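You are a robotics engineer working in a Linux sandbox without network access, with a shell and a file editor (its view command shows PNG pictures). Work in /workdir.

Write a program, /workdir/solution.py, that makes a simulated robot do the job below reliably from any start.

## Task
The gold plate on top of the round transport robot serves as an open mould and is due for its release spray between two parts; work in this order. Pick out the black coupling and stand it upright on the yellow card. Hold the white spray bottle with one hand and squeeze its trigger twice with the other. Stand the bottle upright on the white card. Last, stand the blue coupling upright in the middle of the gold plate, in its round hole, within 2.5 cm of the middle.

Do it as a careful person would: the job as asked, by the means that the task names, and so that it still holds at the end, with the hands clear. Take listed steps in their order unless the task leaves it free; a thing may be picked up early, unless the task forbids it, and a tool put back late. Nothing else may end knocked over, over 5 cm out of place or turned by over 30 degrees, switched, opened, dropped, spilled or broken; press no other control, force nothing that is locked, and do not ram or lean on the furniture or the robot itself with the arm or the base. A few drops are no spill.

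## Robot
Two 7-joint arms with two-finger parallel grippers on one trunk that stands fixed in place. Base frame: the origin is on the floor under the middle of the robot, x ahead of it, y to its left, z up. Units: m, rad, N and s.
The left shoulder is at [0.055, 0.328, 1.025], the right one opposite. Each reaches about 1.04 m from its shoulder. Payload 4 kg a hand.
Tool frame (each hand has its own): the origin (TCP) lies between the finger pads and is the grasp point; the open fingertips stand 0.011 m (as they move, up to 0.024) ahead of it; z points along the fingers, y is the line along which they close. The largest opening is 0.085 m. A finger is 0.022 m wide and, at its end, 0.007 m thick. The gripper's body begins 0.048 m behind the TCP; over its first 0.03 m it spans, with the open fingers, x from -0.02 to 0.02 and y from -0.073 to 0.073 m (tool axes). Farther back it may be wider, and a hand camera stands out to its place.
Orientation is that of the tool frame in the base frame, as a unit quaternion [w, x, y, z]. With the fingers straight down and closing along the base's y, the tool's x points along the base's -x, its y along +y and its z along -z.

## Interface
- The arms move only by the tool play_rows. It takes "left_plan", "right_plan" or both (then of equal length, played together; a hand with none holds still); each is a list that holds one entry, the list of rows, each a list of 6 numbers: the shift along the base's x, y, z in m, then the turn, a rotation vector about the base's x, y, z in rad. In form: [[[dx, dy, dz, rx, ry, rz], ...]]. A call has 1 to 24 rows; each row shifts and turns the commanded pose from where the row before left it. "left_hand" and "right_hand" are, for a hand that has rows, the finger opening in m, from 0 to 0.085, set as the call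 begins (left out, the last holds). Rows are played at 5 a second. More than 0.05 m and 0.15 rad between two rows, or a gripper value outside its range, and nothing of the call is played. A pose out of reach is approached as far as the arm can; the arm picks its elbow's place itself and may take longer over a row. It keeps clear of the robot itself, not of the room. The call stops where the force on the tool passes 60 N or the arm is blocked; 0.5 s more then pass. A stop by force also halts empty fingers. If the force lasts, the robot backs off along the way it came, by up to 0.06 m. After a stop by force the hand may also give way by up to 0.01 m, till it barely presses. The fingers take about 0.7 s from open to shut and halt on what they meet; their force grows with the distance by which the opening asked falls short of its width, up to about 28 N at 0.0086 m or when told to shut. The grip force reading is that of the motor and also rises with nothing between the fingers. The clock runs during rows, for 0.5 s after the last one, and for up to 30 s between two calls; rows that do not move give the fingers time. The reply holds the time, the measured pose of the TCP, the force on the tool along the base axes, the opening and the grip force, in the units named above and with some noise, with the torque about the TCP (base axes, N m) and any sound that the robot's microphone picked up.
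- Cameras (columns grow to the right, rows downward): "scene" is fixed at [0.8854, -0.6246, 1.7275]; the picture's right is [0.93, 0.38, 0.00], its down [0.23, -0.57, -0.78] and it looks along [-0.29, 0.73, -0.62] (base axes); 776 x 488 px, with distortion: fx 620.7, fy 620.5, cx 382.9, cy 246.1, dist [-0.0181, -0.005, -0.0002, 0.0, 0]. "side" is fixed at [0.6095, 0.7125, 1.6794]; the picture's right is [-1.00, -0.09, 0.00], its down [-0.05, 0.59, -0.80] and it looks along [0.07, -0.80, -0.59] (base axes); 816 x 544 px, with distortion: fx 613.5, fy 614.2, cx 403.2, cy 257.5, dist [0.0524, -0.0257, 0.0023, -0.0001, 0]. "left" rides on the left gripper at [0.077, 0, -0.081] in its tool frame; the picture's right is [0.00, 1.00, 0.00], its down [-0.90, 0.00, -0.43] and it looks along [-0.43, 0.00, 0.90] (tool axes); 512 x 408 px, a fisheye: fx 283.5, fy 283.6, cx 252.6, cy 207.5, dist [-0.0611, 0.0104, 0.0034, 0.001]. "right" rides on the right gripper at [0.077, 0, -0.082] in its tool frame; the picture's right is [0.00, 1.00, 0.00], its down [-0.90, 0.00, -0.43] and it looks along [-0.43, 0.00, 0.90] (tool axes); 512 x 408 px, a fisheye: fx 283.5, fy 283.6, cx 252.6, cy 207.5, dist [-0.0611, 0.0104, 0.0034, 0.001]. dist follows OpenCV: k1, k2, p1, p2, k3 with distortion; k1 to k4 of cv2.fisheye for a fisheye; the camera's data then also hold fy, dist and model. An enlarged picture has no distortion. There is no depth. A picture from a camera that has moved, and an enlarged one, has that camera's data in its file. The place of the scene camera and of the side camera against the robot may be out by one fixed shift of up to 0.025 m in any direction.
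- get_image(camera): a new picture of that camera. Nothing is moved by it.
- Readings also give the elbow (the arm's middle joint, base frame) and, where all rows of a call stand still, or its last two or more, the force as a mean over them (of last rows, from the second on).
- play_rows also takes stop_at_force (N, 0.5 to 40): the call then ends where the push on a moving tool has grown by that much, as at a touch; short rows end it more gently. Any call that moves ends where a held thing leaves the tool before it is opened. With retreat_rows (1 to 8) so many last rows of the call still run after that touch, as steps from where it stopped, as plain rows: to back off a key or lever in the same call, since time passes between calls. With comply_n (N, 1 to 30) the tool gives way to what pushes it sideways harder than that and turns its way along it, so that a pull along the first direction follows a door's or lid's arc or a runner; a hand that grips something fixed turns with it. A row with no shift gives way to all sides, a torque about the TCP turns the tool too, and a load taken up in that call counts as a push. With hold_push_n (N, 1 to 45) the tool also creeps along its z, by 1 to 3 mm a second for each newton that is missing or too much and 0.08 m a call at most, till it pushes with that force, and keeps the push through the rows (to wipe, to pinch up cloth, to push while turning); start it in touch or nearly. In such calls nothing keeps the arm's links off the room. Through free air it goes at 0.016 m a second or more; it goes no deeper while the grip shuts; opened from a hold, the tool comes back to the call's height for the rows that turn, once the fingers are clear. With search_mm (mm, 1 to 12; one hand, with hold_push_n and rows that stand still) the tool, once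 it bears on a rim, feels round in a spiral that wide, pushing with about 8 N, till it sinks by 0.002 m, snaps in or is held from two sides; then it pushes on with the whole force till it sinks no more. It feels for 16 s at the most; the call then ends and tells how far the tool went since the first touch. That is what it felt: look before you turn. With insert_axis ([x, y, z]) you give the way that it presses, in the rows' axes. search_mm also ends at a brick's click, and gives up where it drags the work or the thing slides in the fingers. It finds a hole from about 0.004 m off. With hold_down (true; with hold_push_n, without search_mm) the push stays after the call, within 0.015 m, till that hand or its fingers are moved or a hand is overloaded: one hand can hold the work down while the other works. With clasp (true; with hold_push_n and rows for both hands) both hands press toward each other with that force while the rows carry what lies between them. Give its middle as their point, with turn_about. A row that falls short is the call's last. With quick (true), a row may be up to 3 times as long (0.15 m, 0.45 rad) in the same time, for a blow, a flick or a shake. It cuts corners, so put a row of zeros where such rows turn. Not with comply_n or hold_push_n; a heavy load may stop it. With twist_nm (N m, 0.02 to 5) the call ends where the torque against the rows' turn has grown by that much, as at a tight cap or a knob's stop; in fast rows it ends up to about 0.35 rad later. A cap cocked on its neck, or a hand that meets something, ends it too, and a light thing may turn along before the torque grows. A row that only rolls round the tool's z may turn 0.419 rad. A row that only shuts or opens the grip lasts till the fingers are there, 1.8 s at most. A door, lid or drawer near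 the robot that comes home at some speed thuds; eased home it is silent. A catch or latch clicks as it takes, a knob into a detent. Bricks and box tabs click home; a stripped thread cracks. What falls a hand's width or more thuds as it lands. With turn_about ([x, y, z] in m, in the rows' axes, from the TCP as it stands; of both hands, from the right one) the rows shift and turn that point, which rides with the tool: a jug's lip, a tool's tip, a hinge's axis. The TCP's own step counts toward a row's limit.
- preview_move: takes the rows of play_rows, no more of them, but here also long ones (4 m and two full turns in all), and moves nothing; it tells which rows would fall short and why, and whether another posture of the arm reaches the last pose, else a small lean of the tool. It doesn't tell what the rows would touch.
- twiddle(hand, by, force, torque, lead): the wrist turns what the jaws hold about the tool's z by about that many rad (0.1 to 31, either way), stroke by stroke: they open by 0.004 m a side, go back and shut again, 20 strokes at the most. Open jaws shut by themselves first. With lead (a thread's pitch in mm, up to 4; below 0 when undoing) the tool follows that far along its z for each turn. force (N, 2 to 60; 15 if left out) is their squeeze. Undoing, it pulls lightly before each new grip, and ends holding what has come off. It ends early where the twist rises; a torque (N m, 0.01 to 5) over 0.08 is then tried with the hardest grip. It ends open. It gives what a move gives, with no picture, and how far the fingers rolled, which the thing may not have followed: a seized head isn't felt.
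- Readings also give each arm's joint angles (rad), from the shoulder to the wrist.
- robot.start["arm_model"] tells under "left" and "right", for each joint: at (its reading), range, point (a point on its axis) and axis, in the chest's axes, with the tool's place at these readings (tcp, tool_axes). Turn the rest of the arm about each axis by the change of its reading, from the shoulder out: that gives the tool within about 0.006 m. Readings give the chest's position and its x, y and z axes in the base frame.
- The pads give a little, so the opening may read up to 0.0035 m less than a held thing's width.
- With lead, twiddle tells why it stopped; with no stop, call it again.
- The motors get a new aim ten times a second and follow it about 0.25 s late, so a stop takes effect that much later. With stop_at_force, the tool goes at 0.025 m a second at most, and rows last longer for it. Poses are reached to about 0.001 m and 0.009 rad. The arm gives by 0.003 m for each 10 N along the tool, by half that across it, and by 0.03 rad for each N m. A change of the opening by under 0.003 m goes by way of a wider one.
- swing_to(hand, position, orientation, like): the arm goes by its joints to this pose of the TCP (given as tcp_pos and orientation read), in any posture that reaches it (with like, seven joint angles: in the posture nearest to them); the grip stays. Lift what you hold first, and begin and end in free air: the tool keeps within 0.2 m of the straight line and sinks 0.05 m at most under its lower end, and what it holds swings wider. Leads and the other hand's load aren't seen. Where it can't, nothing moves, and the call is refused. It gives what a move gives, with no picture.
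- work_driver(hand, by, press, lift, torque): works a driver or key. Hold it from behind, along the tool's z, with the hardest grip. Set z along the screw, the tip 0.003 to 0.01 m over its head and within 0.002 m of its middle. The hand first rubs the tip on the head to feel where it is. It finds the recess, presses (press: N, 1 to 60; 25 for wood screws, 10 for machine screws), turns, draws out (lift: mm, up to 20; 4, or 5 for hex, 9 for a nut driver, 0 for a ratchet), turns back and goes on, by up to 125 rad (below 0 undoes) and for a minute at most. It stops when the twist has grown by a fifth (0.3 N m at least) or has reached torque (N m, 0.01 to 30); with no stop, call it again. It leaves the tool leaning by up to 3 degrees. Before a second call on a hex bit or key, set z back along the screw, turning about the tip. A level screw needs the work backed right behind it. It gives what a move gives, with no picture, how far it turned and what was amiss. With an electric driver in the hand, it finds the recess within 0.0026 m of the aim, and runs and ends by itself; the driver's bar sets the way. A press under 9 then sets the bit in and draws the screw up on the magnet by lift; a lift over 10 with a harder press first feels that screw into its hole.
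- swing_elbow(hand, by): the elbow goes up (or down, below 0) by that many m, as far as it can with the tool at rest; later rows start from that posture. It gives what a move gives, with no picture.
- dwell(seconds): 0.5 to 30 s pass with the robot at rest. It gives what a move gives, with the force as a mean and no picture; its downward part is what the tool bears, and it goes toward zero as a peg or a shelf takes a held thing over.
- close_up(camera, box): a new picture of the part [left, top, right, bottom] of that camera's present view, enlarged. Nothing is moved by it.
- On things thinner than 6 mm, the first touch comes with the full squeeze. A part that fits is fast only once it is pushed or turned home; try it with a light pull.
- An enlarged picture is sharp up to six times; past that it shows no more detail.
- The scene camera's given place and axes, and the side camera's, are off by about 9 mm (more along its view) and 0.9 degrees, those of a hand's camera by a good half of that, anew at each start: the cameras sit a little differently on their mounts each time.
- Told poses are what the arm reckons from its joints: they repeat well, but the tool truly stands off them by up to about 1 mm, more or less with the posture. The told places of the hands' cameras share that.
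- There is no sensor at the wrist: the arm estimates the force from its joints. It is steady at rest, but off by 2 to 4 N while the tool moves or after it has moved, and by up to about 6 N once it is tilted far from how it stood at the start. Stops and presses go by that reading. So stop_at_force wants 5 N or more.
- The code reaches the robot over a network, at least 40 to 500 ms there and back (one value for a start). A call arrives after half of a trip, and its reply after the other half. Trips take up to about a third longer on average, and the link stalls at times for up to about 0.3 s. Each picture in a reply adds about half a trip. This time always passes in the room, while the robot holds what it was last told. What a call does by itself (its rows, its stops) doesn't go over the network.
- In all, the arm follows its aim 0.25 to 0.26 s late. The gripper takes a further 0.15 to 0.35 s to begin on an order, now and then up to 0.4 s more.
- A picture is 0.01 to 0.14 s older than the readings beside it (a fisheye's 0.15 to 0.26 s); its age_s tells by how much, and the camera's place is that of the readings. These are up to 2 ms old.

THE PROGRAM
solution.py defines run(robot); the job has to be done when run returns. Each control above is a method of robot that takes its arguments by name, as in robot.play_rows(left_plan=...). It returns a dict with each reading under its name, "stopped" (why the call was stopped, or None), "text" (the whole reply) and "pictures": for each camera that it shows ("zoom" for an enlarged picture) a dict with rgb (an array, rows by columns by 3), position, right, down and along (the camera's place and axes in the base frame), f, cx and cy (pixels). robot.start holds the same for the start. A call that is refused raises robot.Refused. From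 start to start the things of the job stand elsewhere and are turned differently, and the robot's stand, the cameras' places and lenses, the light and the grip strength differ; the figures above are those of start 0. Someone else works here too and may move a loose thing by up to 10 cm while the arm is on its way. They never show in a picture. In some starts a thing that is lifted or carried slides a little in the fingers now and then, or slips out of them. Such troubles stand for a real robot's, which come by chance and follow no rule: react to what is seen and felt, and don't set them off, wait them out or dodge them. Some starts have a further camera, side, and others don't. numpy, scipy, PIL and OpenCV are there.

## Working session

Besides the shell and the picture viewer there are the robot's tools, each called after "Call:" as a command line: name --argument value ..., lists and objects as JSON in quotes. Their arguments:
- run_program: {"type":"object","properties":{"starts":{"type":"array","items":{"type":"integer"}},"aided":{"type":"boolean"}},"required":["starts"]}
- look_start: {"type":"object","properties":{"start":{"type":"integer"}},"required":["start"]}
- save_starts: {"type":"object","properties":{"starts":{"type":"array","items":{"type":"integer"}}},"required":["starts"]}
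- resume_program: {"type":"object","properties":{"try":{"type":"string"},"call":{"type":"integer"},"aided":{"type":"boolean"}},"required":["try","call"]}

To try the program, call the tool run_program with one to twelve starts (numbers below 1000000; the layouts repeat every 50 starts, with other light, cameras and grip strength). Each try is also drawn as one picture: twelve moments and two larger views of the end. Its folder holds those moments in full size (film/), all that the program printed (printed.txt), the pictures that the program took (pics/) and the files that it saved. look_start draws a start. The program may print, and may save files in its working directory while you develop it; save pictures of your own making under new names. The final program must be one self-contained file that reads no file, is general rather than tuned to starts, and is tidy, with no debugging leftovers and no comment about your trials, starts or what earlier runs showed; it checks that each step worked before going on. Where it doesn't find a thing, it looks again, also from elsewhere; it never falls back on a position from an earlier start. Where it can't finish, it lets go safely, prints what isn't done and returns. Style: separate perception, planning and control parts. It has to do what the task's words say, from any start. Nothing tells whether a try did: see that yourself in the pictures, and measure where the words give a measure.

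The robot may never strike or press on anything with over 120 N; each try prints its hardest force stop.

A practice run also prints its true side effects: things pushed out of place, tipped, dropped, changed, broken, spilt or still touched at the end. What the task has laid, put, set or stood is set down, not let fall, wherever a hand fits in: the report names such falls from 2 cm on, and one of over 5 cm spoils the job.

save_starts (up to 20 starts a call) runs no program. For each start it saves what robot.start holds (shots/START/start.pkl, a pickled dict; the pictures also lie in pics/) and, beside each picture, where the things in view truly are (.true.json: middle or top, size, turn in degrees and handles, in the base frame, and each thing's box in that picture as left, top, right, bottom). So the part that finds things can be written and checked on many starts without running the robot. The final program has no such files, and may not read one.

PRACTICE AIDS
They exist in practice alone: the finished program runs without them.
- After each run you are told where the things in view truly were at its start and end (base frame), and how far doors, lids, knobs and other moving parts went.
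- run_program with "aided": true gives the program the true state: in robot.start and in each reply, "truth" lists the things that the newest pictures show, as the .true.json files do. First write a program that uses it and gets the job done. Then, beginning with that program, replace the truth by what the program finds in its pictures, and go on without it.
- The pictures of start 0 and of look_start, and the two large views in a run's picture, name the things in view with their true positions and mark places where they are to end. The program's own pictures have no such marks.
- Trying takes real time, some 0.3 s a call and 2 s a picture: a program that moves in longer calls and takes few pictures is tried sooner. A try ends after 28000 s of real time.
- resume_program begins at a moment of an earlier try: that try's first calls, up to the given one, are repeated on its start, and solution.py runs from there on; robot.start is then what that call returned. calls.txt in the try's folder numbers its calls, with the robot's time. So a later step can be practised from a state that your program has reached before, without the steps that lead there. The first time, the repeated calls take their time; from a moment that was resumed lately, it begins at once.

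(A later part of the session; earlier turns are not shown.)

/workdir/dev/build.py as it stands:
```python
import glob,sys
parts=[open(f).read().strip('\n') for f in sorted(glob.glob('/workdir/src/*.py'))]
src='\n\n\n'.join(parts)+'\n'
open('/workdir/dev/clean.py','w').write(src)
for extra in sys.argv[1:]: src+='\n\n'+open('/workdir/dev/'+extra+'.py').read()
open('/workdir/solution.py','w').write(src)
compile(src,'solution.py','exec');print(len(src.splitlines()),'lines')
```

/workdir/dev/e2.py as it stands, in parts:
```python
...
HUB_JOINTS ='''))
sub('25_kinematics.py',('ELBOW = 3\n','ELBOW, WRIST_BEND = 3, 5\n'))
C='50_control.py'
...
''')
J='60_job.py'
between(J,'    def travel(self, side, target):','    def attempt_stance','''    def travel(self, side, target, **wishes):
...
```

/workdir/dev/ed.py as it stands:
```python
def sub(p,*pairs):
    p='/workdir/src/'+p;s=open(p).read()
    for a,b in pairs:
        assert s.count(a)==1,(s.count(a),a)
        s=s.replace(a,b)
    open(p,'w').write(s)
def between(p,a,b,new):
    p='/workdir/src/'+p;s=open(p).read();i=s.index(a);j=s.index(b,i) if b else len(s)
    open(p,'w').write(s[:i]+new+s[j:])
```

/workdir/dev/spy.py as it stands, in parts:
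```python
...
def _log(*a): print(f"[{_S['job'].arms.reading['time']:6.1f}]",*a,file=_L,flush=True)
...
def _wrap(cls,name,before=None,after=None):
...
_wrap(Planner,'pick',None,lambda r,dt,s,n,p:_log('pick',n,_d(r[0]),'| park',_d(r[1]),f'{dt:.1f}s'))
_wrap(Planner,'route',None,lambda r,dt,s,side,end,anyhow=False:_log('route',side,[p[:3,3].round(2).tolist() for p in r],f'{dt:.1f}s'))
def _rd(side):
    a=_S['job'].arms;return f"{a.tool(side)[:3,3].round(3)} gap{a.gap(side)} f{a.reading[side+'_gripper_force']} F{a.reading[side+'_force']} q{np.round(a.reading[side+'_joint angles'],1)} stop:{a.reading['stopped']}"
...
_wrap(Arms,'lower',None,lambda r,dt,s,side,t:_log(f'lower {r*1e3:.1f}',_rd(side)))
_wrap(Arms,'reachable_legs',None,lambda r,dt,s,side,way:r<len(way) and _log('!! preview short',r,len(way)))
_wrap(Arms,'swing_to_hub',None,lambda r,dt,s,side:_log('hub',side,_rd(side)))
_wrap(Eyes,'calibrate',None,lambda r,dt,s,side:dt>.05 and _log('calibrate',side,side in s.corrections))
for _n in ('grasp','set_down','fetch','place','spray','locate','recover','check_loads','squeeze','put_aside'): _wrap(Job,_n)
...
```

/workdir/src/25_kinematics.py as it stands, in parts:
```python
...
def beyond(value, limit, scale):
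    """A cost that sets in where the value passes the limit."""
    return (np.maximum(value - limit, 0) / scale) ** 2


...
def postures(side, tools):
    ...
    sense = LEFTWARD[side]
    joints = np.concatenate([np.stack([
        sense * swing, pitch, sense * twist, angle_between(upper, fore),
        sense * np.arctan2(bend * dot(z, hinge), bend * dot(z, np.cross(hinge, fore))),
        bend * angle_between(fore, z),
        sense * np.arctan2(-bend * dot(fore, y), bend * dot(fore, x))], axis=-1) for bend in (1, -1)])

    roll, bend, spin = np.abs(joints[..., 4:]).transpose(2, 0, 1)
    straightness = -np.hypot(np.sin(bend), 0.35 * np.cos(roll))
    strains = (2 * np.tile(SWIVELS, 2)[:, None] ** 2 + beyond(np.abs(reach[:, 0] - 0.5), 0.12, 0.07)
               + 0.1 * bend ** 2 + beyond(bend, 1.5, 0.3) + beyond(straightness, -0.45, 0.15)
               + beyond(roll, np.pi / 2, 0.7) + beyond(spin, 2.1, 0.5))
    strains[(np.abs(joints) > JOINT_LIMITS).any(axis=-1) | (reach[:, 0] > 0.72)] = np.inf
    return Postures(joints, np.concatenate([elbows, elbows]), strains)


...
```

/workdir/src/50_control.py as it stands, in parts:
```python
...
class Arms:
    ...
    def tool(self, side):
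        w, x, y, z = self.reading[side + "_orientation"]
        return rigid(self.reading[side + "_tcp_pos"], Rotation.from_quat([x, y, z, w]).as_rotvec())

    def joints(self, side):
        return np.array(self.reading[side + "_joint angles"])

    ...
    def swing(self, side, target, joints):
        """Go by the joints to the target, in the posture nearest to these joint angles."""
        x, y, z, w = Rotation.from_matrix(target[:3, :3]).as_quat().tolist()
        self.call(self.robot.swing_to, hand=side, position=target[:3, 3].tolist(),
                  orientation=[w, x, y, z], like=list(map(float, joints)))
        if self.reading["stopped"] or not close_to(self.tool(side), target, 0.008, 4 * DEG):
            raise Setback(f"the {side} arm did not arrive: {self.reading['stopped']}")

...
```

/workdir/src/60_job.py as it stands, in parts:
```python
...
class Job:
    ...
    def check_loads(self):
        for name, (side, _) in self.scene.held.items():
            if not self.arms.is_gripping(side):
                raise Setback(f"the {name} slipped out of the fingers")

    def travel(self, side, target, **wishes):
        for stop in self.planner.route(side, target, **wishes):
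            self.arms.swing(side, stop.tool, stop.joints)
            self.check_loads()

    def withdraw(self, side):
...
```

```bash
cd /workdir && cat > /tmp/e.py <<'E'
from ed import *
sub('25_kinematics.py',
("""    straightness = -np.hypot(np.sin(bend), 0.35 * np.cos(roll))
""","""    wrist_freedom = np.hypot(np.sin(bend), 0.35 * np.cos(roll))
    shoulder_freedom = np.tile(np.hypot(np.sin(pitch), np.cos(twist)), (2, 1))
"""),
("""               + 0.1 * bend ** 2 + beyond(bend, 1.5, 0.3) + beyond(straightness, -0.45, 0.15)
               + beyond(roll, np.pi / 2, 0.7) + beyond(spin, 2.1, 0.5))
""","""               + beyond(-wrist_freedom, -0.45, 0.15) + beyond(-shoulder_freedom, -0.45, 0.15)
               + 0.1 * bend ** 2 + beyond(bend, 1.5, 0.3) + beyond(roll, np.pi / 2, 0.7)
               + beyond(spin, 2.1, 0.5))
"""))
sub('60_job.py',("""            self.arms.swing(side, stop.tool, stop.joints)
            self.check_loads()
""","""            if np.abs(stop.joints - self.arms.joints(side)).max() > 0.002:
                self.arms.swing(side, stop.tool, stop.joints)
                self.check_loads()
"""))
E
PYTHONPATH=dev python3 /tmp/e.py && python3 dev/build.py && (timeout 560 python3 dev/mock.py $(seq 0 19) b > /tmp/m1.txt 2>&1 & timeout 560 python3 dev/mock.py $(seq 20 39) b > /tmp/m2.txt 2>&1; wait; cat /tmp/m1.txt /tmp/m2.txt)
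```

```text
1797 lines
0 15s T183 sw24 sig0.039 lim0.26 tilt6 room22 elb1.33   ('left', array([ 0.22,  0.97,  0.03,  0.7 ,  1.33, -0.46, -1.34]))
1 8s T161 sw22 sig0.057 lim0.22 tilt5 room21 elb1.35   
2 8s T169 sw22 sig0.059 lim0.30 tilt4 room17 elb1.32   
3 12s T169 sw23 sig0.045 lim0.26 tilt7 room17 elb1.38   
4 6s T146 sw20 sig0.064 lim0.26 tilt3 room20 elb1.38   
5 17s T228 sw36 sig0.076 lim0.26 tilt5 room16 elb1.32   
6 12s T201 sw28 sig0.048 lim0.26 tilt5 room17 elb1.37   
7 6s T152 sw20 sig0.056 lim0.26 tilt4 room17 elb1.36   
8 10s T165 sw24 sig0.062 lim0.23 tilt5 room23 elb1.39   
9 11s T144 sw21 sig0.058 lim0.26 tilt6 room21 elb1.30   
10 13s T202 sw31 sig0.056 lim0.18 tilt4 room16 elb1.36   
11 16s T212 sw34 sig0.059 lim0.26 tilt4 room17 elb1.36   
12 10s T194 sw29 sig0.059 lim0.26 tilt3 room20 elb1.35   
13 11s T165 sw23 sig0.053 lim0.30 tilt6 room23 elb1.36   
14 15s T193 sw30 sig0.048 lim0.26 tilt6 room23 elb1.34   
15 7s T148 sw19 sig0.068 lim0.26 tilt4 room12 elb1.31   
16 11s T205 sw30 sig0.056 lim0.21 tilt3 room22 elb1.33   
17 13s T224 sw38 sig0.077 lim0.26 tilt6 room14 elb1.34   
18 5s T157 sw20 sig0.070 lim0.18 tilt2 room21 elb1.28   
19 4s T143 sw17 sig0.056 lim0.26 tilt4 room17 elb1.36   
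20 11s T157 sw23 sig0.056 lim0.24 tilt4 room21 elb1.25   
21 10s T150 sw21 sig0.045 lim0.26 tilt6 room21 elb1.35   
22 15s T245 sw38 sig0.042 lim0.26 tilt5 room17 elb1.25   
23 8s T155 sw21 sig0.056 lim0.26 tilt3 room23 elb1.34   
24 12s T212 sw32 sig0.050 lim0.26 tilt4 room17 elb1.34   
25 13s T160 sw22 sig0.060 lim0.30 tilt6 room22 elb1.26   
26 13s T216 sw32 sig0.064 lim0.26 tilt4 room17 elb1.29   
27 13s T157 sw23 sig0.062 lim0.28 tilt8 room20 elb1.39   
28 7s T149 sw20 sig0.058 lim0.26 tilt6 room21 elb1.36   
29 8s T140 sw20 sig0.059 lim0.29 tilt3 room21 elb1.39   
30 7s T151 sw20 sig0.053 lim0.26 tilt4 room20 elb1.33   
31 15s T206 sw29 sig0.061 lim0.26 tilt5 room21 elb1.36   
32 11s T186 sw28 sig0.057 lim0.26 tilt5 room21 elb1.33   
33 7s T139 sw17 sig0.058 lim0.28 tilt4 room22 elb1.39   
34 6s T150 sw19 sig0.053 lim0.20 tilt4 room20 elb1.30   
35 6s T147 sw19 sig0.056 lim0.26 tilt1 room22 elb1.32   
36 9s T158 sw22 sig0.062 lim0.26 tilt6 room23 elb1.31   
37 8s T153 sw20 sig0.075 lim0.26 tilt4 room14 elb1.36   
38 10s T209 sw28 sig0.060 lim0.26 tilt6 room16 elb1.37   
39 7s T197 sw24 sig0.055 lim0.26 tilt4 room17 elb1.36   
```

```bash
cd /workdir && python3 - <<'E'
s=open('dev/spy.py').read()
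a=s.index("_wrap(Planner,'route'");b=s.index("\n",a)
s=s[:a]+"_wrap(Planner,'route',None,lambda r,dt,s,side,end,**k:_log('route',side,[p.tool[:3,3].round(2).tolist() for p in r],f'{dt:.1f}s'))"+s[b:]
a=s.index("_wrap(Arms,'reachable_legs'");b=s.index("_wrap(Eyes,'calibrate'")
s=s[:a]+"_wrap(Arms,'swing',None,lambda r,dt,s,side,t,j:_log('  sw',side,_rd(side),'dq%.2f'%np.abs(s.joints(side)-j).max()))\n"+s[b:]
s=s.replace("""stop:{a.reading['stopped']}\"""","""{'stop:'+str(a.reading['stopped']) if a.reading['stopped'] else ''} {a.reading['text'].partition('heard')[2][:30]}\"""")
open('dev/spy.py','w').write(s)
E
python3 dev/build.py spy few
```

```text
1874 lines
```

Call:
run_program --starts '[0,1,2,5]' --aided true

```text
start 0: the program ran to its end; ended at 559 s after 287 calls; force stops 0; side effects: none; picture: runs/020_start0/film.png
truly, at the start (base frame, m): black coupling middle [0.764, 0.097, 1.075], turned 0.0 degrees; index card middle [0.48, 0.15, 1.041], turned -48.0 degrees; spray bottle middle [0.955, -0.002, 1.175], turned 68.0 degrees; spray bottle trigger middle [0.941, -0.036, 1.265], turned to -0.0 degrees (shut 0.0, open 20.0); index card middle [0.57, -0.173, 1.041], turned 174.0 degrees; blue coupling middle [0.567, 0.028, 1.067], turned -88.0 degrees; large tool plate middle [0.755, 0.1, 1.07], turned -20.0 degrees; load booking button middle [0.437, 0.326, 0.835], slid to -0.0 (shut 0.0, open 0.004); transport robot power switch middle [0.488, 0.377, 0.835], turned to 90.0 degrees (shut 0.0, open 90.0)
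truly, at the end (base frame, m): black coupling middle [0.48, 0.149, 1.07], turned -18.0 degrees; index card middle [0.48, 0.15, 1.041], turned -48.0 degrees; spray bottle middle [0.566, -0.176, 1.177], turned 145.0 degrees; spray bottle trigger middle [0.596, -0.197, 1.267], turned to -0.0 degrees (shut 0.0, open 20.0); index card middle [0.57, -0.173, 1.041], turned 174.0 degrees; blue coupling middle [0.55, 0.062, 1.067], turned -40.0 degrees; large tool plate middle [0.755, 0.1, 1.07], turned -20.0 degrees
truly, parts that move: spray bottle trigger turns from 0 (shut) to 20 (open) degrees: -0 at the start, -0 to 19.1 on the way, -0 at the end; load booking button slides from 0 (shut) to 4 (open) mm: -0 at the start, -0 to -0 on the way, -0 at the end; transport robot power switch turns from 0 (shut) to 90 (open) degrees: 90 at the start, 90 to 90 on the way, 90 at the end; transport robot stop button slides from 0 (shut) to 8 (open) mm: 0 at the start, 0 to 0 on the way, 0 at the end
Setback: the white card is no longer where it was.
Setback: the fingers missed the blue coupling.
Setback: the left arm did not arrive: stopped (left hand): the held thing left the tool; the commanded pose is now the measured one.
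Setback: a move was refused: it found no way there; nothing moved.
Setback: a move was refused: it found no way there; nothing moved.
undone ['stand the spray bottle on the white card', 'stand the blue coupling on the gold plate'] regrasps 0 clicks 2 pics 109 cpu74

start 1: the program ran to its end; ended at 263 s after 142 calls; force stops 0; side effects: none; picture: runs/020_start1/film.png
truly, at the start (base frame, m): black coupling middle [0.754, 0.02, 1.075], turned -45.0 degrees; index card middle [0.535, 0.187, 1.041], turned 146.0 degrees; spray bottle middle [0.655, -0.139, 1.175], turned 123.0 degrees; spray bottle trigger middle [0.676, -0.169, 1.265], turned to -0.0 degrees (shut 0.0, open 20.0); index card middle [0.523, -0.078, 1.041], turned -96.0 degrees; blue coupling middle [0.659, 0.334, 1.067], turned -171.0 degrees; large tool plate middle [0.75, 0.028, 1.07], turned -65.0 degrees
truly, at the end (base frame, m): black coupling middle [0.535, 0.189, 1.07], turned -48.0 degrees; index card middle [0.535, 0.187, 1.041], turned 146.0 degrees; spray bottle middle [0.509, -0.088, 1.177], turned 103.0 degrees; spray bottle trigger middle [0.517, -0.124, 1.267], turned to -0.0 degrees (shut 0.0, open 20.0); index card middle [0.523, -0.078, 1.041], turned -96.0 degrees; blue coupling middle [0.753, 0.021, 1.075], turned -157.0 degrees; large tool plate middle [0.75, 0.028, 1.07], turned -65.0 degrees
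truly, parts that move: spray bottle trigger turns from 0 (shut) to 20 (open) degrees: -0 at the start, -0 to 20 on the way, -0 at the end; transport robot stop button slides from 0 (shut) to 8 (open) mm: 0 at the start, 0 to 0 on the way, 0 at the end
undone [] regrasps 0 clicks 2 pics 54 cpu37

start 2: the program ran to its end; ended at 286 s after 139 calls; force stops 0; side effects: none; picture: runs/020_start2/film.png
truly, at the start (base frame, m): black coupling middle [0.774, 0.071, 1.075], turned -45.0 degrees; index card middle [0.573, 0.148, 1.041], turned 45.0 degrees; spray bottle middle [0.717, -0.163, 1.175], turned -90.0 degrees; spray bottle trigger middle [0.717, -0.126, 1.265], turned to -0.0 degrees (shut 0.0, open 20.0); index card middle [0.569, -0.108, 1.041], turned 39.0 degrees; blue coupling middle [0.701, 0.247, 1.067], turned -45.0 degrees; large tool plate middle [0.77, 0.079, 1.07], turned -65.0 degrees
truly, at the end (base frame, m): black coupling middle [0.574, 0.148, 1.07], turned -50.0 degrees; index card middle [0.573, 0.148, 1.041], turned 45.0 degrees; spray bottle middle [0.566, -0.102, 1.177], turned -143.0 degrees; spray bottle trigger middle [0.595, -0.08, 1.267], turned to -0.0 degrees (shut 0.0, open 20.0); index card middle [0.569, -0.108, 1.041], turned 39.0 degrees; blue coupling middle [0.771, 0.072, 1.075], turned -10.0 degrees; large tool plate middle [0.77, 0.079, 1.07], turned -65.0 degrees
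truly, parts that move: spray bottle trigger turns from 0 (shut) to 20 (open) degrees: -0 at the start, -0 to 18.9 on the way, -0 at the end; transport robot power switch turns from 0 (shut) to 90 (open) degrees: 90 at the start, 90 to 90 on the way, 90 at the end; load booking button slides from 0 (shut) to 4 (open) mm: -0 at the start, -0 to -0 on the way, -0 at the end
undone [] regrasps 0 clicks 2 pics 52 cpu41

start 5: the program ran to its end; ended at 377 s after 211 calls; force stops 0; side effects: none; picture: runs/020_start5/film.png
truly, at the start (base frame, m): black coupling middle [0.724, 0.065, 1.075], turned -45.0 degrees; index card middle [0.477, 0.007, 1.041], turned 46.0 degrees; spray bottle middle [0.822, -0.195, 1.175], turned -52.0 degrees; spray bottle trigger middle [0.799, -0.166, 1.265], turned to -0.0 degrees (shut 0.0, open 20.0); index card middle [0.61, -0.081, 1.041], turned -43.0 degrees; blue coupling middle [0.742, 0.291, 1.067], turned -29.0 degrees; large tool plate middle [0.72, 0.074, 1.07], turned -65.0 degrees
truly, at the end (base frame, m): black coupling middle [0.478, 0.009, 1.07], turned -49.0 degrees; index card middle [0.477, 0.007, 1.041], turned 46.0 degrees; spray bottle middle [0.544, 0.141, 1.175], turned 163.0 degrees; spray bottle trigger middle [0.579, 0.13, 1.265], turned to -0.0 degrees (shut 0.0, open 20.0); index card middle [0.61, -0.081, 1.041], turned -43.0 degrees; blue coupling middle [0.742, 0.291, 1.067], turned -29.0 degrees; large tool plate middle [0.72, 0.074, 1.07], turned -65.0 degrees
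truly, parts that move: spray bottle trigger turns from 0 (shut) to 20 (open) degrees: -0 at the start, -0 to -0 on the way, -0 at the end; transport robot stop button slides from 0 (shut) to 8 (open) mm: 0 at the start, 0 to 0 on the way, 0 at the end
Setback: a move was refused: it found no way there; nothing moved.
Setback: a move was refused: it found no way there; nothing moved.
Setback: a move was refused: it found no way there; nothing moved.
undone ['squeeze the trigger twice', 'stand the spray bottle on the white card', 'stand the blue coupling on the gold plate'] regrasps 2 clicks 0 pics 73 cpu50
```

```bash
cd /workdir && ls runs/020_start5; grep -v '^      ' runs/020_start5/log.txt | cut -c1-210 | sed -n '28,200p'
```

```text
calls.txt
film
film.png
log.txt
looks.pkl
pics
printed.txt
solution.py
[  63.1]   sw left [0.35 0.34 1.43] gap0.0431 f0.1 F[-0.7, -1.7, -2.8] q[ 0.2 -0.4  0.6  1.2 -0.6  1.6  0.8]   dq0.03
[  64.1] look#4 pics[11, 12, 13, 14] 0.7s missing[]
[  64.1] examine black coupling [0.479 0.009 1.04 ] axis[0. 0. 1.] 0.8s
[  64.1] pick spray bottle right [ 0.823 -0.199  1.229] h39 dip-0 x1.0 grip[ -0.   4. 189.] c0.5 | park right [ 0.762 -0.181  1.229] h-30 dip-0 x1.0 grip[ -0.   4. 189.] c5.5 0.4s
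[  67.8] grip right 0.043 [ 0.35 -0.34  1.43] gap0.0431 f0.0 F[1.7, -0.3, -0.6] q[-0.1 -0.3  0.5  1.2 -0.8  1.7  0.9]  
[  67.8] route right [[0.51, -0.1, 1.4], [0.76, -0.25, 1.23]] 0.1s
[  71.8]   sw right [ 0.512 -0.099  1.4  ] gap0.0431 f0.1 F[0.8, -1.6, -1.0] q[ 0.2 -0.2 -0.   1.6 -0.7  0.6  0.7]   dq0.02
[  78.0]   sw right [ 0.761 -0.249  1.229] gap0.0431 f0.0 F[1.7, -1.5, 0.6] q[-0.3  0.5 -0.   1.6  1.2 -1.  -0.9]   dq0.02
[  79.0] look#6 pics[15, 16, 17] 0.7s missing[]
[  79.0] pick spray bottle right [ 0.822 -0.193  1.229] h-36 dip-0 x1.0 grip[  4.   1. 189.] c2.2 | park right [ 0.763 -0.186  1.229] h60 dip-0 x1.0 grip[  4.   1. 189.] c4.7 0.4s
[  81.2] grip right 0.043 [ 0.761 -0.249  1.229] gap0.0431 f0.1 F[1.3, -1.3, 0.0] q[-0.3  0.5 -0.   1.6  1.2 -1.  -0.9]  
[  81.2] route right [[0.66, -0.2, 1.3], [0.68, -0.09, 1.23], [0.76, -0.15, 1.23]] 0.4s
[  87.7]   sw right [ 0.659 -0.202  1.299] gap0.0431 f0.0 F[1.7, -2.2, -0.3] q[ 0.4  0.1  0.   2.  -0.7 -0.6  0.6]   dq0.03
[  91.0]   sw right [ 0.675 -0.088  1.229] gap0.0431 f0.1 F[0.8, -1.4, -1.0] q[ 0.8  0.7 -0.   1.3 -1.5 -1.5  1.2]   dq0.02
[  92.2]   sw right [ 0.757 -0.146  1.228] gap0.0431 f0.0 F[0.5, -1.6, -2.1] q[ 0.7  0.7  0.   1.2 -1.5 -1.3  1.2]   dq0.01
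[  93.3] look#7 pics[18, 19, 20] 0.9s missing[]
[  93.3] pick spray bottle right [ 0.822 -0.196  1.229] h-37 dip-0 x1.0 grip[  4.   1. 189.] c2.1 | park right [ 0.763 -0.186  1.229] h60 dip-0 x1.0 grip[  4.   1. 189.] c4.9 0.3s
[  93.3] route right [[0.76, -0.15, 1.23]] 0.0s
[  95.8]   sw right [ 0.758 -0.148  1.229] gap0.0431 f0.1 F[-0.4, -2.1, -2.8] q[ 0.7  0.7  0.   1.2 -1.5 -1.3  1.2]   dq0.01
[  99.5]   at right [ 0.821 -0.196  1.229] gap0.0431 f0.4 F[-0.3, 0.7, -2.3] q[ 0.6  0.8  0.   1.  -1.5 -1.2  1.3]  
[ 100.7] grip right 0.0 [ 0.822 -0.197  1.229] gap0.0299 f20.8 F[-0.3, -1.3, -1.8] q[ 0.6  0.8  0.   1.  -1.5 -1.2  1.3]  
[ 102.6]   at right [ 0.822 -0.197  1.254] gap0.0299 f21.0 F[1.5, -2.4, -11.1] q[ 0.6  0.8  0.   1.  -1.5 -1.2  1.3]  
[ 102.6] route right [[0.81, -0.19, 1.25], [0.81, -0.09, 1.25], [0.78, -0.29, 1.25], [0.78, -0.19, 1.25], [0.76, -0.19, 1.25]] 1.5s
[ 106.5]   sw right [ 0.807 -0.194  1.254] gap0.0299 f20.9 F[2.0, -1.8, -9.2] q[ 0.4  0.5 -0.   1.5 -1.1 -0.8  0.9]   dq0.01
[ 109.2]   sw right [ 0.81  -0.093  1.254] gap0.0299 f20.9 F[2.3, -1.9, -8.5] q[ 0.4  0.5 -0.   1.5 -0.4 -0.5  0.4]   dq0.02
[ 112.3]   sw right [ 0.775 -0.29   1.254] gap0.0299 f20.7 F[2.0, -0.3, -10.5] q[-0.1  0.4 -0.   1.8  0.4 -0.6 -0.3]   dq0.03
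[ 114.8]   sw right [ 0.778 -0.189  1.254] gap0.0299 f20.9 F[1.7, -2.9, -7.3] q[-0.1  0.5 -0.   1.6  1.1 -0.8 -0.9]   dq0.03
[ 117.1]   sw right [ 0.763 -0.187  1.254] gap0.0299 f20.9 F[3.1, -1.0, -7.8] q[-0.2  0.7 -0.   1.2  1.5 -1.3 -1.2]   dq0.01
[ 118.2] look#8 pics[21, 22, 23] 1.1s missing[]
[ 118.2] route right [[0.76, -0.19, 1.26]] 0.0s
[ 120.7]   sw right [ 0.762 -0.188  1.256] gap0.0299 f20.6 F[1.0, -0.5, -9.6] q[-0.2  0.6 -0.   1.3  1.4 -1.2 -1.1]   dq0.02
[ 123.7] lower -2.0 [ 0.762 -0.188  1.229] gap0.0299 f21.1 F[1.8, -1.3, -3.1] q[-0.2  0.6 -0.   1.4  1.4 -1.2 -1.1] stop:stopped in row 11 (right hand): the force on the tool changed by as much as was asked; th
[ 126.0] grip right 0.04 [ 0.762 -0.188  1.228] gap0.0396 f0.1 F[1.0, -3.0, 0.2] q[-0.2  0.6 -0.   1.4  1.4 -1.2 -1.1]  
[ 126.7]   at right [ 0.762 -0.188  1.229] gap0.0396 f0.1 F[1.6, -2.2, -0.7] q[-0.2  0.6 -0.   1.4  1.4 -1.2 -1.1]  
[ 128.7]   at right [ 0.716 -0.253  1.227] gap0.0396 f0.0 F[1.6, -1.0, -0.9] q[-0.4  0.6 -0.   1.5  1.4 -1.3 -1. ]  
[ 128.7] route right [[0.66, -0.33, 1.23], [0.35, -0.34, 1.43]] 0.4s
[ 130.4]   sw right [ 0.658 -0.334  1.226] gap0.0396 f0.1 F[1.6, -1.1, -1.2] q[-0.5  0.6  0.   1.6  1.5 -1.5 -1. ]   dq0.01
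[ 134.4]   sw right [ 0.35 -0.34  1.43] gap0.0396 f0.1 F[2.5, -0.2, -2.5] q[-0.3 -0.3  0.4  1.2  2.3 -1.8 -2.1]   dq0.04
[ 135.5] look#9 pics[24, 25, 26, 27] 0.9s missing[]
[ 135.5] pick spray bottle right [ 0.765 -0.185  1.229] h-45 dip-0 x1.0 grip[ -0.  -4. 189.] c1.2 | park - 0.1s
[ 138.2] grip right 0.043 [ 0.35 -0.34  1.43] gap0.0429 f0.0 F[1.3, -0.4, -2.4] q[-0.3 -0.3  0.4  1.2  2.3 -1.8 -2.1]  
[ 138.2] route right [[0.6, -0.34, 1.42], [0.63, -0.41, 1.33], [0.62, -0.18, 1.28], [0.71, -0.13, 1.23]] 0.5s
[ 143.7]   sw right [ 0.6   -0.34   1.419] gap0.0429 f0.1 F[0.8, -0.2, -1.8] q[-0.9 -0.3 -0.6  1.8  1.3 -0.3 -1.4]   dq0.10
[ 149.2]   sw right [ 0.631 -0.406  1.33 ] gap0.0429 f0.1 F[1.0, -1.8, -0.7] q[-0.  -0.1  0.1  1.7 -0.   0.2  0.2]   dq0.11
[ 154.3]   sw right [ 0.619 -0.181  1.279] gap0.0429 f0.0 F[1.4, -1.4, -0.8] q[ 0.8  0.3 -0.   1.7 -1.6 -1.2  1.3]   dq0.03
[ 156.6]   sw right [ 0.709 -0.128  1.229] gap0.0429 f0.0 F[0.7, -2.4, -1.4] q[ 0.8  0.8  0.   1.1 -1.6 -1.6  1.3]   dq0.01
[ 157.6] look#10 pics[28, 29, 30] 0.5s missing[]
[ 157.6] pick spray bottle right [ 0.764 -0.186  1.229] h-39 dip-0 x1.0 grip[ -0.  -4. 189.] c0.3 | park - 0.1s
[ 157.6] route right [[0.7, -0.13, 1.23]] 0.0s
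[ 159.8]   sw right [ 0.702 -0.135  1.229] gap0.0429 f0.1 F[2.0, -0.9, -1.8] q[ 0.8  0.7 -0.   1.3 -1.5 -1.5  1.2]   dq0.00
[ 163.5]   at right [ 0.764 -0.185  1.229] gap0.0429 f0.1 F[-1.1, -0.5, -1.3] q[ 0.6  0.7  0.   1.2 -1.5 -1.3  1.2]  
[ 165.4] grip right 0.0 [ 0.764 -0.186  1.229] gap0.0308 f20.7 F[-1.6, -1.9, -2.1] q[ 0.6  0.7  0.   1.2 -1.5 -1.3  1.2]  
[ 167.3]   at right [ 0.764 -0.185  1.254] gap0.0308 f20.8 F[0.3, -1.8, -10.7] q[ 0.6  0.7  0.   1.1 -1.5 -1.3  1.3]  
[ 168.3] look#11 pics[31, 32, 33] 1.5s missing[]
[ 168.3] route right [[0.66, -0.12, 1.33], [0.62, 0.02, 1.33], [0.51, -0.15, 1.33], [0.47, -0.0, 1.33], [0.37, 0.06, 1.3], [0.37, 0.06, 1.27]] 2.6s
[ 175.0]   sw right [ 0.664 -0.125  1.328] gap0.0308 f21.2 F[2.1, -1.5, -8.4] q[ 0.6  0.2 -0.   1.7 -1.3 -0.8  1.1]   dq0.04
[ 178.4]   sw right [0.618 0.021 1.331] gap0.0308 f20.2 F[2.0, -2.5, -9.8] q[ 0.6  0.1 -0.   1.8 -0.5 -0.4  0.5]   dq0.05
[ 182.8]   sw right [ 0.513 -0.15   1.331] gap0.0308 f20.9 F[1.6, -1.5, -9.3] q[ 0.2 -0.3  0.   2.2  0.7 -0.4 -0.7]   dq0.04
[ 185.8]   sw right [ 0.467 -0.004  1.334] gap0.0308 f21.0 F[1.8, -3.6, -8.4] q[ 0.3 -0.1  0.   2.   1.3 -0.9 -1.2]   dq0.04
[ 188.1]   sw right [0.367 0.057 1.302] gap0.0304 f21.6 F[1.6, -1.9, -7.5] q[ 0.3  0.1  0.   1.9  1.5 -1.4 -1.1]   dq0.03
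[ 189.2]   sw right [0.367 0.057 1.268] gap0.0304 f20.8 F[-0.2, -2.0, -7.0] q[ 0.3  0.2  0.   2.   1.5 -1.4 -1. ]   dq0.03
[ 192.3]   at right [0.368 0.057 1.266] gap0.0299 f20.9 F[0.4, -2.9, -8.7] q[ 0.2  0.2  0.   2.   1.5 -1.4 -1.6]  
[ 193.3] look#12 pics[34] 0.2s missing[]
[ 195.0] grip left 0.085 [0.35 0.34 1.43] gap0.0847 f0.1 F[-0.8, -0.3, -1.2] q[ 0.2 -0.4  0.6  1.2 -0.6  1.6  0.8]  
[ 195.0] route left [[0.36, 0.3, 1.39], [0.38, 0.17, 1.27]] 0.0s
[ 196.8]   sw left [0.357 0.299 1.39 ] gap0.0847 f0.1 F[0.4, 0.4, -1.7] q[ 0.  -0.3  0.6  1.4 -0.9  1.7  1. ]   dq0.01
[ 201.5]   sw left [0.378 0.174 1.27 ] gap0.0847 f0.2 F[3.9, -1.1, -1.9] q[-1.2  0.4 -1.   1.9 -1.2  1.7  1.5]   dq0.02
[ 202.6] trigger -1 pics[35, 36] grip[  0.4  -7.2 194.6] clicks0 e+0,+4,-2 ax8 lean31/31 trig-0.0 F4.7
[ 202.6] route left [[0.35, 0.34, 1.43]] 0.0s
[ 207.6]   sw left [0.35 0.34 1.43] gap0.0847 f0.1 F[0.3, -0.7, -2.4] q[-0.3 -0.3  0.4  1.2 -0.8  1.8  1. ]   dq0.03
[ 210.3]   at right [0.367 0.057 1.266] gap0.0299 f20.9 F[2.1, -3.8, -8.6] q[ 0.2  0.1  0.   1.9  1.6 -1.3 -1.2]  
[ 210.3] route right [[0.44, 0.17, 1.26], [0.54, 0.09, 1.26]] 0.1s
[ 213.6]   sw right [0.437 0.171 1.263] gap0.0297 f20.9 F[0.1, -2.9, -8.7] q[ 0.6  0.2 -0.1  1.9  1.  -0.6 -0.9]   dq0.06
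[ 216.1]   sw right [0.541 0.086 1.26 ] gap0.0297 f20.8 F[-0.1, 0.4, -8.2] q[ 0.7  0.1  0.1  1.9  0.5 -0.4 -0.5]   dq0.05
[ 217.1] look#14 pics[37, 38, 39] 1.2s missing[]
[ 217.1] route right [[0.54, 0.09, 1.26]] 0.0s
[ 220.5]   sw right [0.541 0.088 1.265] gap0.0297 f21.0 F[3.0, -0.5, -9.5] q[ 0.6  0.1  0.   1.9  0.8 -0.5 -0.7]   dq0.01
[ 223.5] lower -1.4 [0.54  0.087 1.238] gap0.0297 f21.2 F[2.3, -1.3, -4.5] q[ 0.6  0.2  0.   2.   0.7 -0.6 -0.6] stop:stopped in row 11 (right hand): the force on the tool changed by as much as was asked; the c
[ 226.1] grip right 0.04 [0.54  0.087 1.237] gap0.04 f0.0 F[0.1, -1.2, -1.3] q[ 0.6  0.2  0.   2.   0.7 -0.6 -0.6]  
[ 226.9]   at right [0.541 0.088 1.23 ] gap0.04 f0.1 F[1.2, -0.2, -0.6] q[ 0.6  0.2  0.   2.   0.7 -0.6 -0.6]  
[ 228.8]   at right [0.491 0.024 1.236] gap0.04 f0.2 F[1.7, -0.5, -2.3] q[ 0.5  0.   0.1  2.2  0.8 -0.7 -0.7]  
[ 228.8] route right [[0.49, 0.02, 1.52], [0.35, -0.34, 1.43]] 0.1s
[ 235.8]   sw right [0.491 0.024 1.515] gap0.04 f0.0 F[2.0, -4.4, -1.2] q[ 0.5 -0.1  0.1  1.3 -0.9  0.6  0.8]   dq0.07
[ 239.4]   sw right [ 0.35 -0.34  1.43] gap0.04 f0.0 F[2.0, 0.3, -0.7] q[ 0.2 -0.4  0.6  1.2 -0.6  1.6  0.8]   dq0.03
[ 240.5] look#15 pics[40, 41, 42, 43] 2.0s missing[]
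[ 240.5] pick spray bottle right [0.532 0.083 1.229] h52 dip-0 x1.0 grip[ -0.  -4. 189.] c1.0 | park - 0.1s
[ 244.3] grip right 0.043 [ 0.35 -0.34  1.43] gap0.0431 f0.1 F[2.4, 0.3, -0.5] q[ 0.2 -0.4  0.6  1.2 -0.6  1.6  0.8]  
[ 244.3] route right [[0.48, 0.02, 1.51], [0.48, 0.02, 1.23]] 0.1s
[ 244.3] !! SETBACK in swing a move was refused: it found no way there; nothing moved
[ 245.4] look#16 pics[44, 45] 1.0s missing[]
[ 245.4] pick spray bottle right [0.532 0.083 1.229] h52 dip-0 x1.0 grip[ -0.  -4. 189.] c5.0 | park - 0.1s
[ 247.6] grip right 0.043 [ 0.35 -0.34  1.43] gap0.0431 f0.2 F[1.8, 0.2, -1.1] q[ 0.2 -0.4  0.6  1.2 -0.6  1.6  0.8]  
[ 247.6] route right [[0.48, 0.02, 1.51], [0.48, 0.02, 1.23]] 0.1s
[ 247.6] !! SETBACK in swing a move was refused: it found no way there; nothing moved
[ 248.8] look#17 pics[46, 47] 1.1s missing[]
[ 248.8] pick spray bottle right [0.531 0.085 1.229] h22 dip-0 x1.0 grip[ -2.  -3. 189.] c0.7 | park right [0.542 0.145 1.229] h30 dip-0 x1.0 grip[ -2.  -3. 189.] c3.2 0.4s
[ 251.2] grip right 0.043 [ 0.35 -0.34  1.43] gap0.0431 f0.1 F[1.7, 0.2, -0.6] q[ 0.2 -0.4  0.6  1.2 -0.6  1.6  0.8]  
[ 251.2] route right [[0.43, -0.04, 1.28], [0.46, 0.06, 1.23]] 0.2s
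[ 258.5]   sw right [ 0.43  -0.044  1.279] gap0.0429 f0.1 F[1.6, 1.1, -1.9] q[ 0.9 -0.3 -0.1  2.2 -1.3 -0.6  1.2]   dq0.08
[ 260.8]   sw right [0.456 0.056 1.229] gap0.0429 f0.0 F[2.5, -3.1, -1.5] q[ 1.2  0.1 -0.   2.2 -1.  -1.   0.7]   dq0.02
[ 261.8] look#18 pics[48, 49, 50] 2.1s missing[]
[ 261.8] pick spray bottle right [0.531 0.085 1.229] h22 dip-0 x1.0 grip[ -2.  -3. 189.] c0.4 | park right [0.542 0.145 1.229] h30 dip-0 x1.0 grip[ -2.  -3. 189.] c2.5 0.5s
[ 261.8] route right [[0.46, 0.06, 1.23]] 0.0s
[ 265.6]   sw right [0.456 0.055 1.229] gap0.0429 f0.2 F[2.2, -2.3, -1.7] q[ 1.2  0.1 -0.   2.2 -1.  -1.   0.7]   dq0.02
[ 269.3]   at right [0.531 0.084 1.228] gap0.0429 f0.0 F[0.4, -0.6, -1.3] q[ 1.   0.3  0.   2.  -0.9 -0.9  0.6]  
[ 271.0] grip right 0.0 [0.531 0.084 1.229] gap0.0304 f20.9 F[1.9, -2.7, -1.0] q[ 1.   0.3  0.   2.  -0.9 -0.9  0.6]  
[ 272.2]   at right [0.53  0.085 1.254] gap0.0304 f21.5 F[0.8, -1.0, -10.8] q[ 1.1  0.2  0.   2.  -0.9 -0.8  0.7]  
[ 272.2] route right [[0.54, 0.15, 1.25]] 0.0s
[ 274.2]   sw right [0.542 0.146 1.254] gap0.0304 f20.8 F[1.0, -0.5, -8.6] q[ 1.   0.3  0.   1.9 -0.7 -0.7  0.6]   dq0.02
[ 275.3] look#19 pics[51, 52, 53] 0.8s missing[]
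[ 275.3] route right [[0.54, 0.14, 1.26]] 0.0s
[ 277.4]   sw right [0.539 0.143 1.257] gap0.0304 f20.7 F[2.2, -0.8, -9.0] q[ 1.   0.3  0.   1.8 -0.8 -0.7  0.6]   dq0.02
[ 280.4] lower -1.7 [0.538 0.144 1.23 ] gap0.0304 f20.4 F[1.7, -0.5, -3.5] q[ 1.   0.3  0.   1.9 -0.7 -0.7  0.5] stop:stopped in row 11 (right hand): the force on the tool changed by as much as was asked; the c
[ 282.7] grip right 0.04 [0.539 0.144 1.228] gap0.04 f0.0 F[1.4, -1.2, -0.4] q[ 1.   0.3  0.   1.9 -0.7 -0.7  0.5]  
[ 283.5]   at right [0.54  0.144 1.229] gap0.04 f0.0 F[1.4, -0.7, -2.2] q[ 1.   0.3  0.   1.9 -0.7 -0.7  0.5]  
[ 285.4]   at right [0.47  0.104 1.232] gap0.04 f0.1 F[1.4, -1.0, -0.3] q[ 1.1  0.2 -0.   2.1 -0.8 -0.8  0.6]  
[ 285.4] route right [[0.35, -0.34, 1.43]] 0.0s
[ 293.3]   sw right [ 0.35 -0.34  1.43] gap0.04 f0.0 F[1.4, 0.8, -1.2] q[ 0.2 -0.4  0.6  1.2 -0.6  1.6  0.8]   dq0.03
[ 294.3] look#20 pics[54, 55, 56, 57] 3.0s missing[]
[ 294.3] pick spray bottle right [0.536 0.144 1.229] h58 dip-0 x1.0 grip[ -0.  -4. 189.] c0.6 | park - 0.2s
[ 299.2] grip right 0.043 [ 0.35 -0.34  1.43] gap0.0429 f0.1 F[1.5, 1.0, -1.3] q[ 0.2 -0.4  0.6  1.2 -0.6  1.6  0.8]  
[ 299.2] route right [[0.33, -0.1, 1.4], [0.49, 0.08, 1.23]] 0.1s
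[ 302.2]   sw right [ 0.328 -0.099  1.4  ] gap0.0429 f0.0 F[1.7, -2.5, -0.4] q[ 0.2 -0.6 -0.   1.8 -0.8  0.9  0.7]   dq0.02
[ 307.5]   sw right [0.494 0.076 1.228] gap0.0429 f0.0 F[2.0, -2.2, -1.9] q[-0.4  0.3 -1.   2.1  0.6 -0.7 -0.1]   dq0.03
[ 308.6] look#21 pics[58, 59, 60] 0.9s missing[]
[ 308.6] pick spray bottle right [0.537 0.146 1.229] h55 dip-0 x1.0 grip[ -0.  -4. 189.] c0.2 | park - 0.2s
[ 308.6] route right [[0.49, 0.08, 1.23]] 0.0s
[ 311.4]   sw right [0.491 0.081 1.229] gap0.0429 f0.1 F[2.9, -2.5, -1.5] q[-0.3  0.3 -1.1  2.1  0.3 -0.7  0. ]   dq0.02
[ 315.3]   at right [0.537 0.146 1.229] gap0.0429 f0.1 F[0.7, -2.3, -1.1] q[-0.   0.5 -0.9  1.9  0.2 -0.6  0.2]  
[ 317.2] grip right 0.0 [0.537 0.145 1.229] gap0.0304 f20.5 F[1.2, -3.3, 0.1] q[-0.   0.5 -0.9  1.9  0.2 -0.6  0.2]  
[ 318.4]   at right [0.538 0.145 1.253] gap0.0304 f20.6 F[1.8, -1.7, -9.2] q[-0.1  0.4 -1.   1.9  0.2 -0.5  0.2]  
[ 319.4] look#22 pics[61, 62, 63] 0.9s missing[]
[ 319.4] route right [[0.5, 0.12, 1.26], [0.37, 0.06, 1.27]] 0.1s
[ 324.0]   sw right [0.495 0.124 1.256] gap0.0299 f21.0 F[0.4, -1.3, -9.7] q[ 0.5  0.2 -0.   2.   0.8 -0.8 -0.6]   dq0.04
[ 326.6]   sw right [0.366 0.061 1.267] gap0.0297 f21.0 F[0.6, -1.9, -7.3] q[ 0.3  0.1  0.   2.1  1.4 -1.3 -1. ]   dq0.01
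[ 329.7]   at right [0.367 0.061 1.267] gap0.0293 f21.1 F[0.6, -2.0, -8.4] q[ 0.3  0.1  0.   2.   1.4 -1.3 -1.6]  
[ 330.7] look#23 pics[64] 0.2s missing[]
[ 331.8] grip left 0.085 [0.35 0.34 1.43] gap0.0847 f0.1 F[-0.4, 0.3, -4.4] q[-0.3 -0.3  0.4  1.2 -0.8  1.8  1. ]  
[ 331.8] route left [[0.38, 0.18, 1.27]] 0.0s
[ 336.1]   sw left [0.377 0.177 1.27 ] gap0.0847 f0.1 F[2.6, -1.9, -0.4] q[-1.2  0.3 -1.   1.9 -1.2  1.7  1.5]   dq0.04
[ 337.2] trigger -1 pics[65, 66] grip[  0.3  -4.2 198.2] clicks0 e-0,+1,-2 ax2 lean34/34 trig-0.0 F1.7
[ 337.2] route left [[0.35, 0.34, 1.43]] 0.0s
[ 342.2]   sw left [0.35 0.34 1.43] gap0.0847 f0.1 F[0.1, -0.6, -3.0] q[-0.3 -0.3  0.4  1.2 -0.8  1.8  1. ]   dq0.03
[ 345.5]   at right [0.367 0.061 1.267] gap0.0293 f21.0 F[1.6, -2.9, -8.3] q[ 0.3  0.1 -0.   2.   1.4 -1.3 -1. ]  
[ 345.5] route right [[0.54, 0.14, 1.26]] 0.0s
[ 348.9]   sw right [0.545 0.142 1.264] gap0.0293 f21.2 F[0.2, 0.7, -9.9] q[ 0.4  0.3 -0.1  1.8  1.  -0.8 -0.9]   dq0.07
[ 349.9] look#25 pics[67, 68, 69] 1.5s missing['white card']
[ 349.9] route right [[0.54, 0.14, 1.26]] 0.0s
[ 352.5]   sw right [0.545 0.142 1.264] gap0.0293 f20.7 F[0.8, 0.3, -10.6] q[ 0.4  0.3 -0.1  1.8  1.  -0.8 -0.9]   dq0.07
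[ 355.5] lower -1.0 [0.544 0.144 1.237] gap0.0293 f20.4 F[2.5, -0.6, -3.8] q[ 0.5  0.3 -0.   1.8  1.  -0.8 -0.8] stop:stopped in row 11 (right hand): the force on the tool changed by as much as was asked; the c
[ 357.1] grip right 0.04 [0.544 0.143 1.237] gap0.0396 f0.0 F[2.5, -2.3, -2.8] q[ 0.5  0.3 -0.   1.8  1.  -0.8 -0.8]  
[ 358.6]   at right [0.545 0.144 1.227] gap0.04 f0.0 F[0.5, -1.3, -0.5] q[ 0.5  0.4 -0.   1.8  0.9 -0.8 -0.7]  
[ 360.5]   at right [0.51  0.07  1.232] gap0.04 f0.0 F[2.2, 0.3, -1.9] q[ 0.3  0.2 -0.   2.   1.  -0.9 -0.8]  
[ 360.5] route right [[0.24, -0.06, 1.33], [0.35, -0.34, 1.43]] 0.2s
[ 366.7]   sw right [ 0.244 -0.062  1.331] gap0.04 f0.1 F[3.3, 0.1, -2.1] q[ 1.5 -0.7 -0.   2.   0.8  0.8 -0.9]   dq0.00
[ 372.4]   sw right [ 0.35 -0.34  1.43] gap0.04 f0.1 F[1.4, -0.1, -2.0] q[ 0.2 -0.4  0.6  1.2 -0.6  1.6  0.8]   dq0.02
[ 373.4] look#26 pics[70, 71, 72, 73] 1.9s missing[]
[ 373.4] pick spray bottle right [0.54  0.138 1.229] h76 dip-0 x1.0 grip[ -0.  -4. 189.] c0.6 | park - 0.2s
[ 377.3] grip right 0.043 [ 0.35 -0.34  1.43] gap0.0429 f0.1 F[1.2, 0.1, -1.3] q[ 0.2 -0.4  0.6  1.2 -0.6  1.6  0.8]  
[ 377.3] route right [[0.25, -0.06, 1.4], [0.52, 0.06, 1.23]] 0.1s
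[ 377.3] !! SETBACK in swing a move was refused: it found no way there; nothing moved
```

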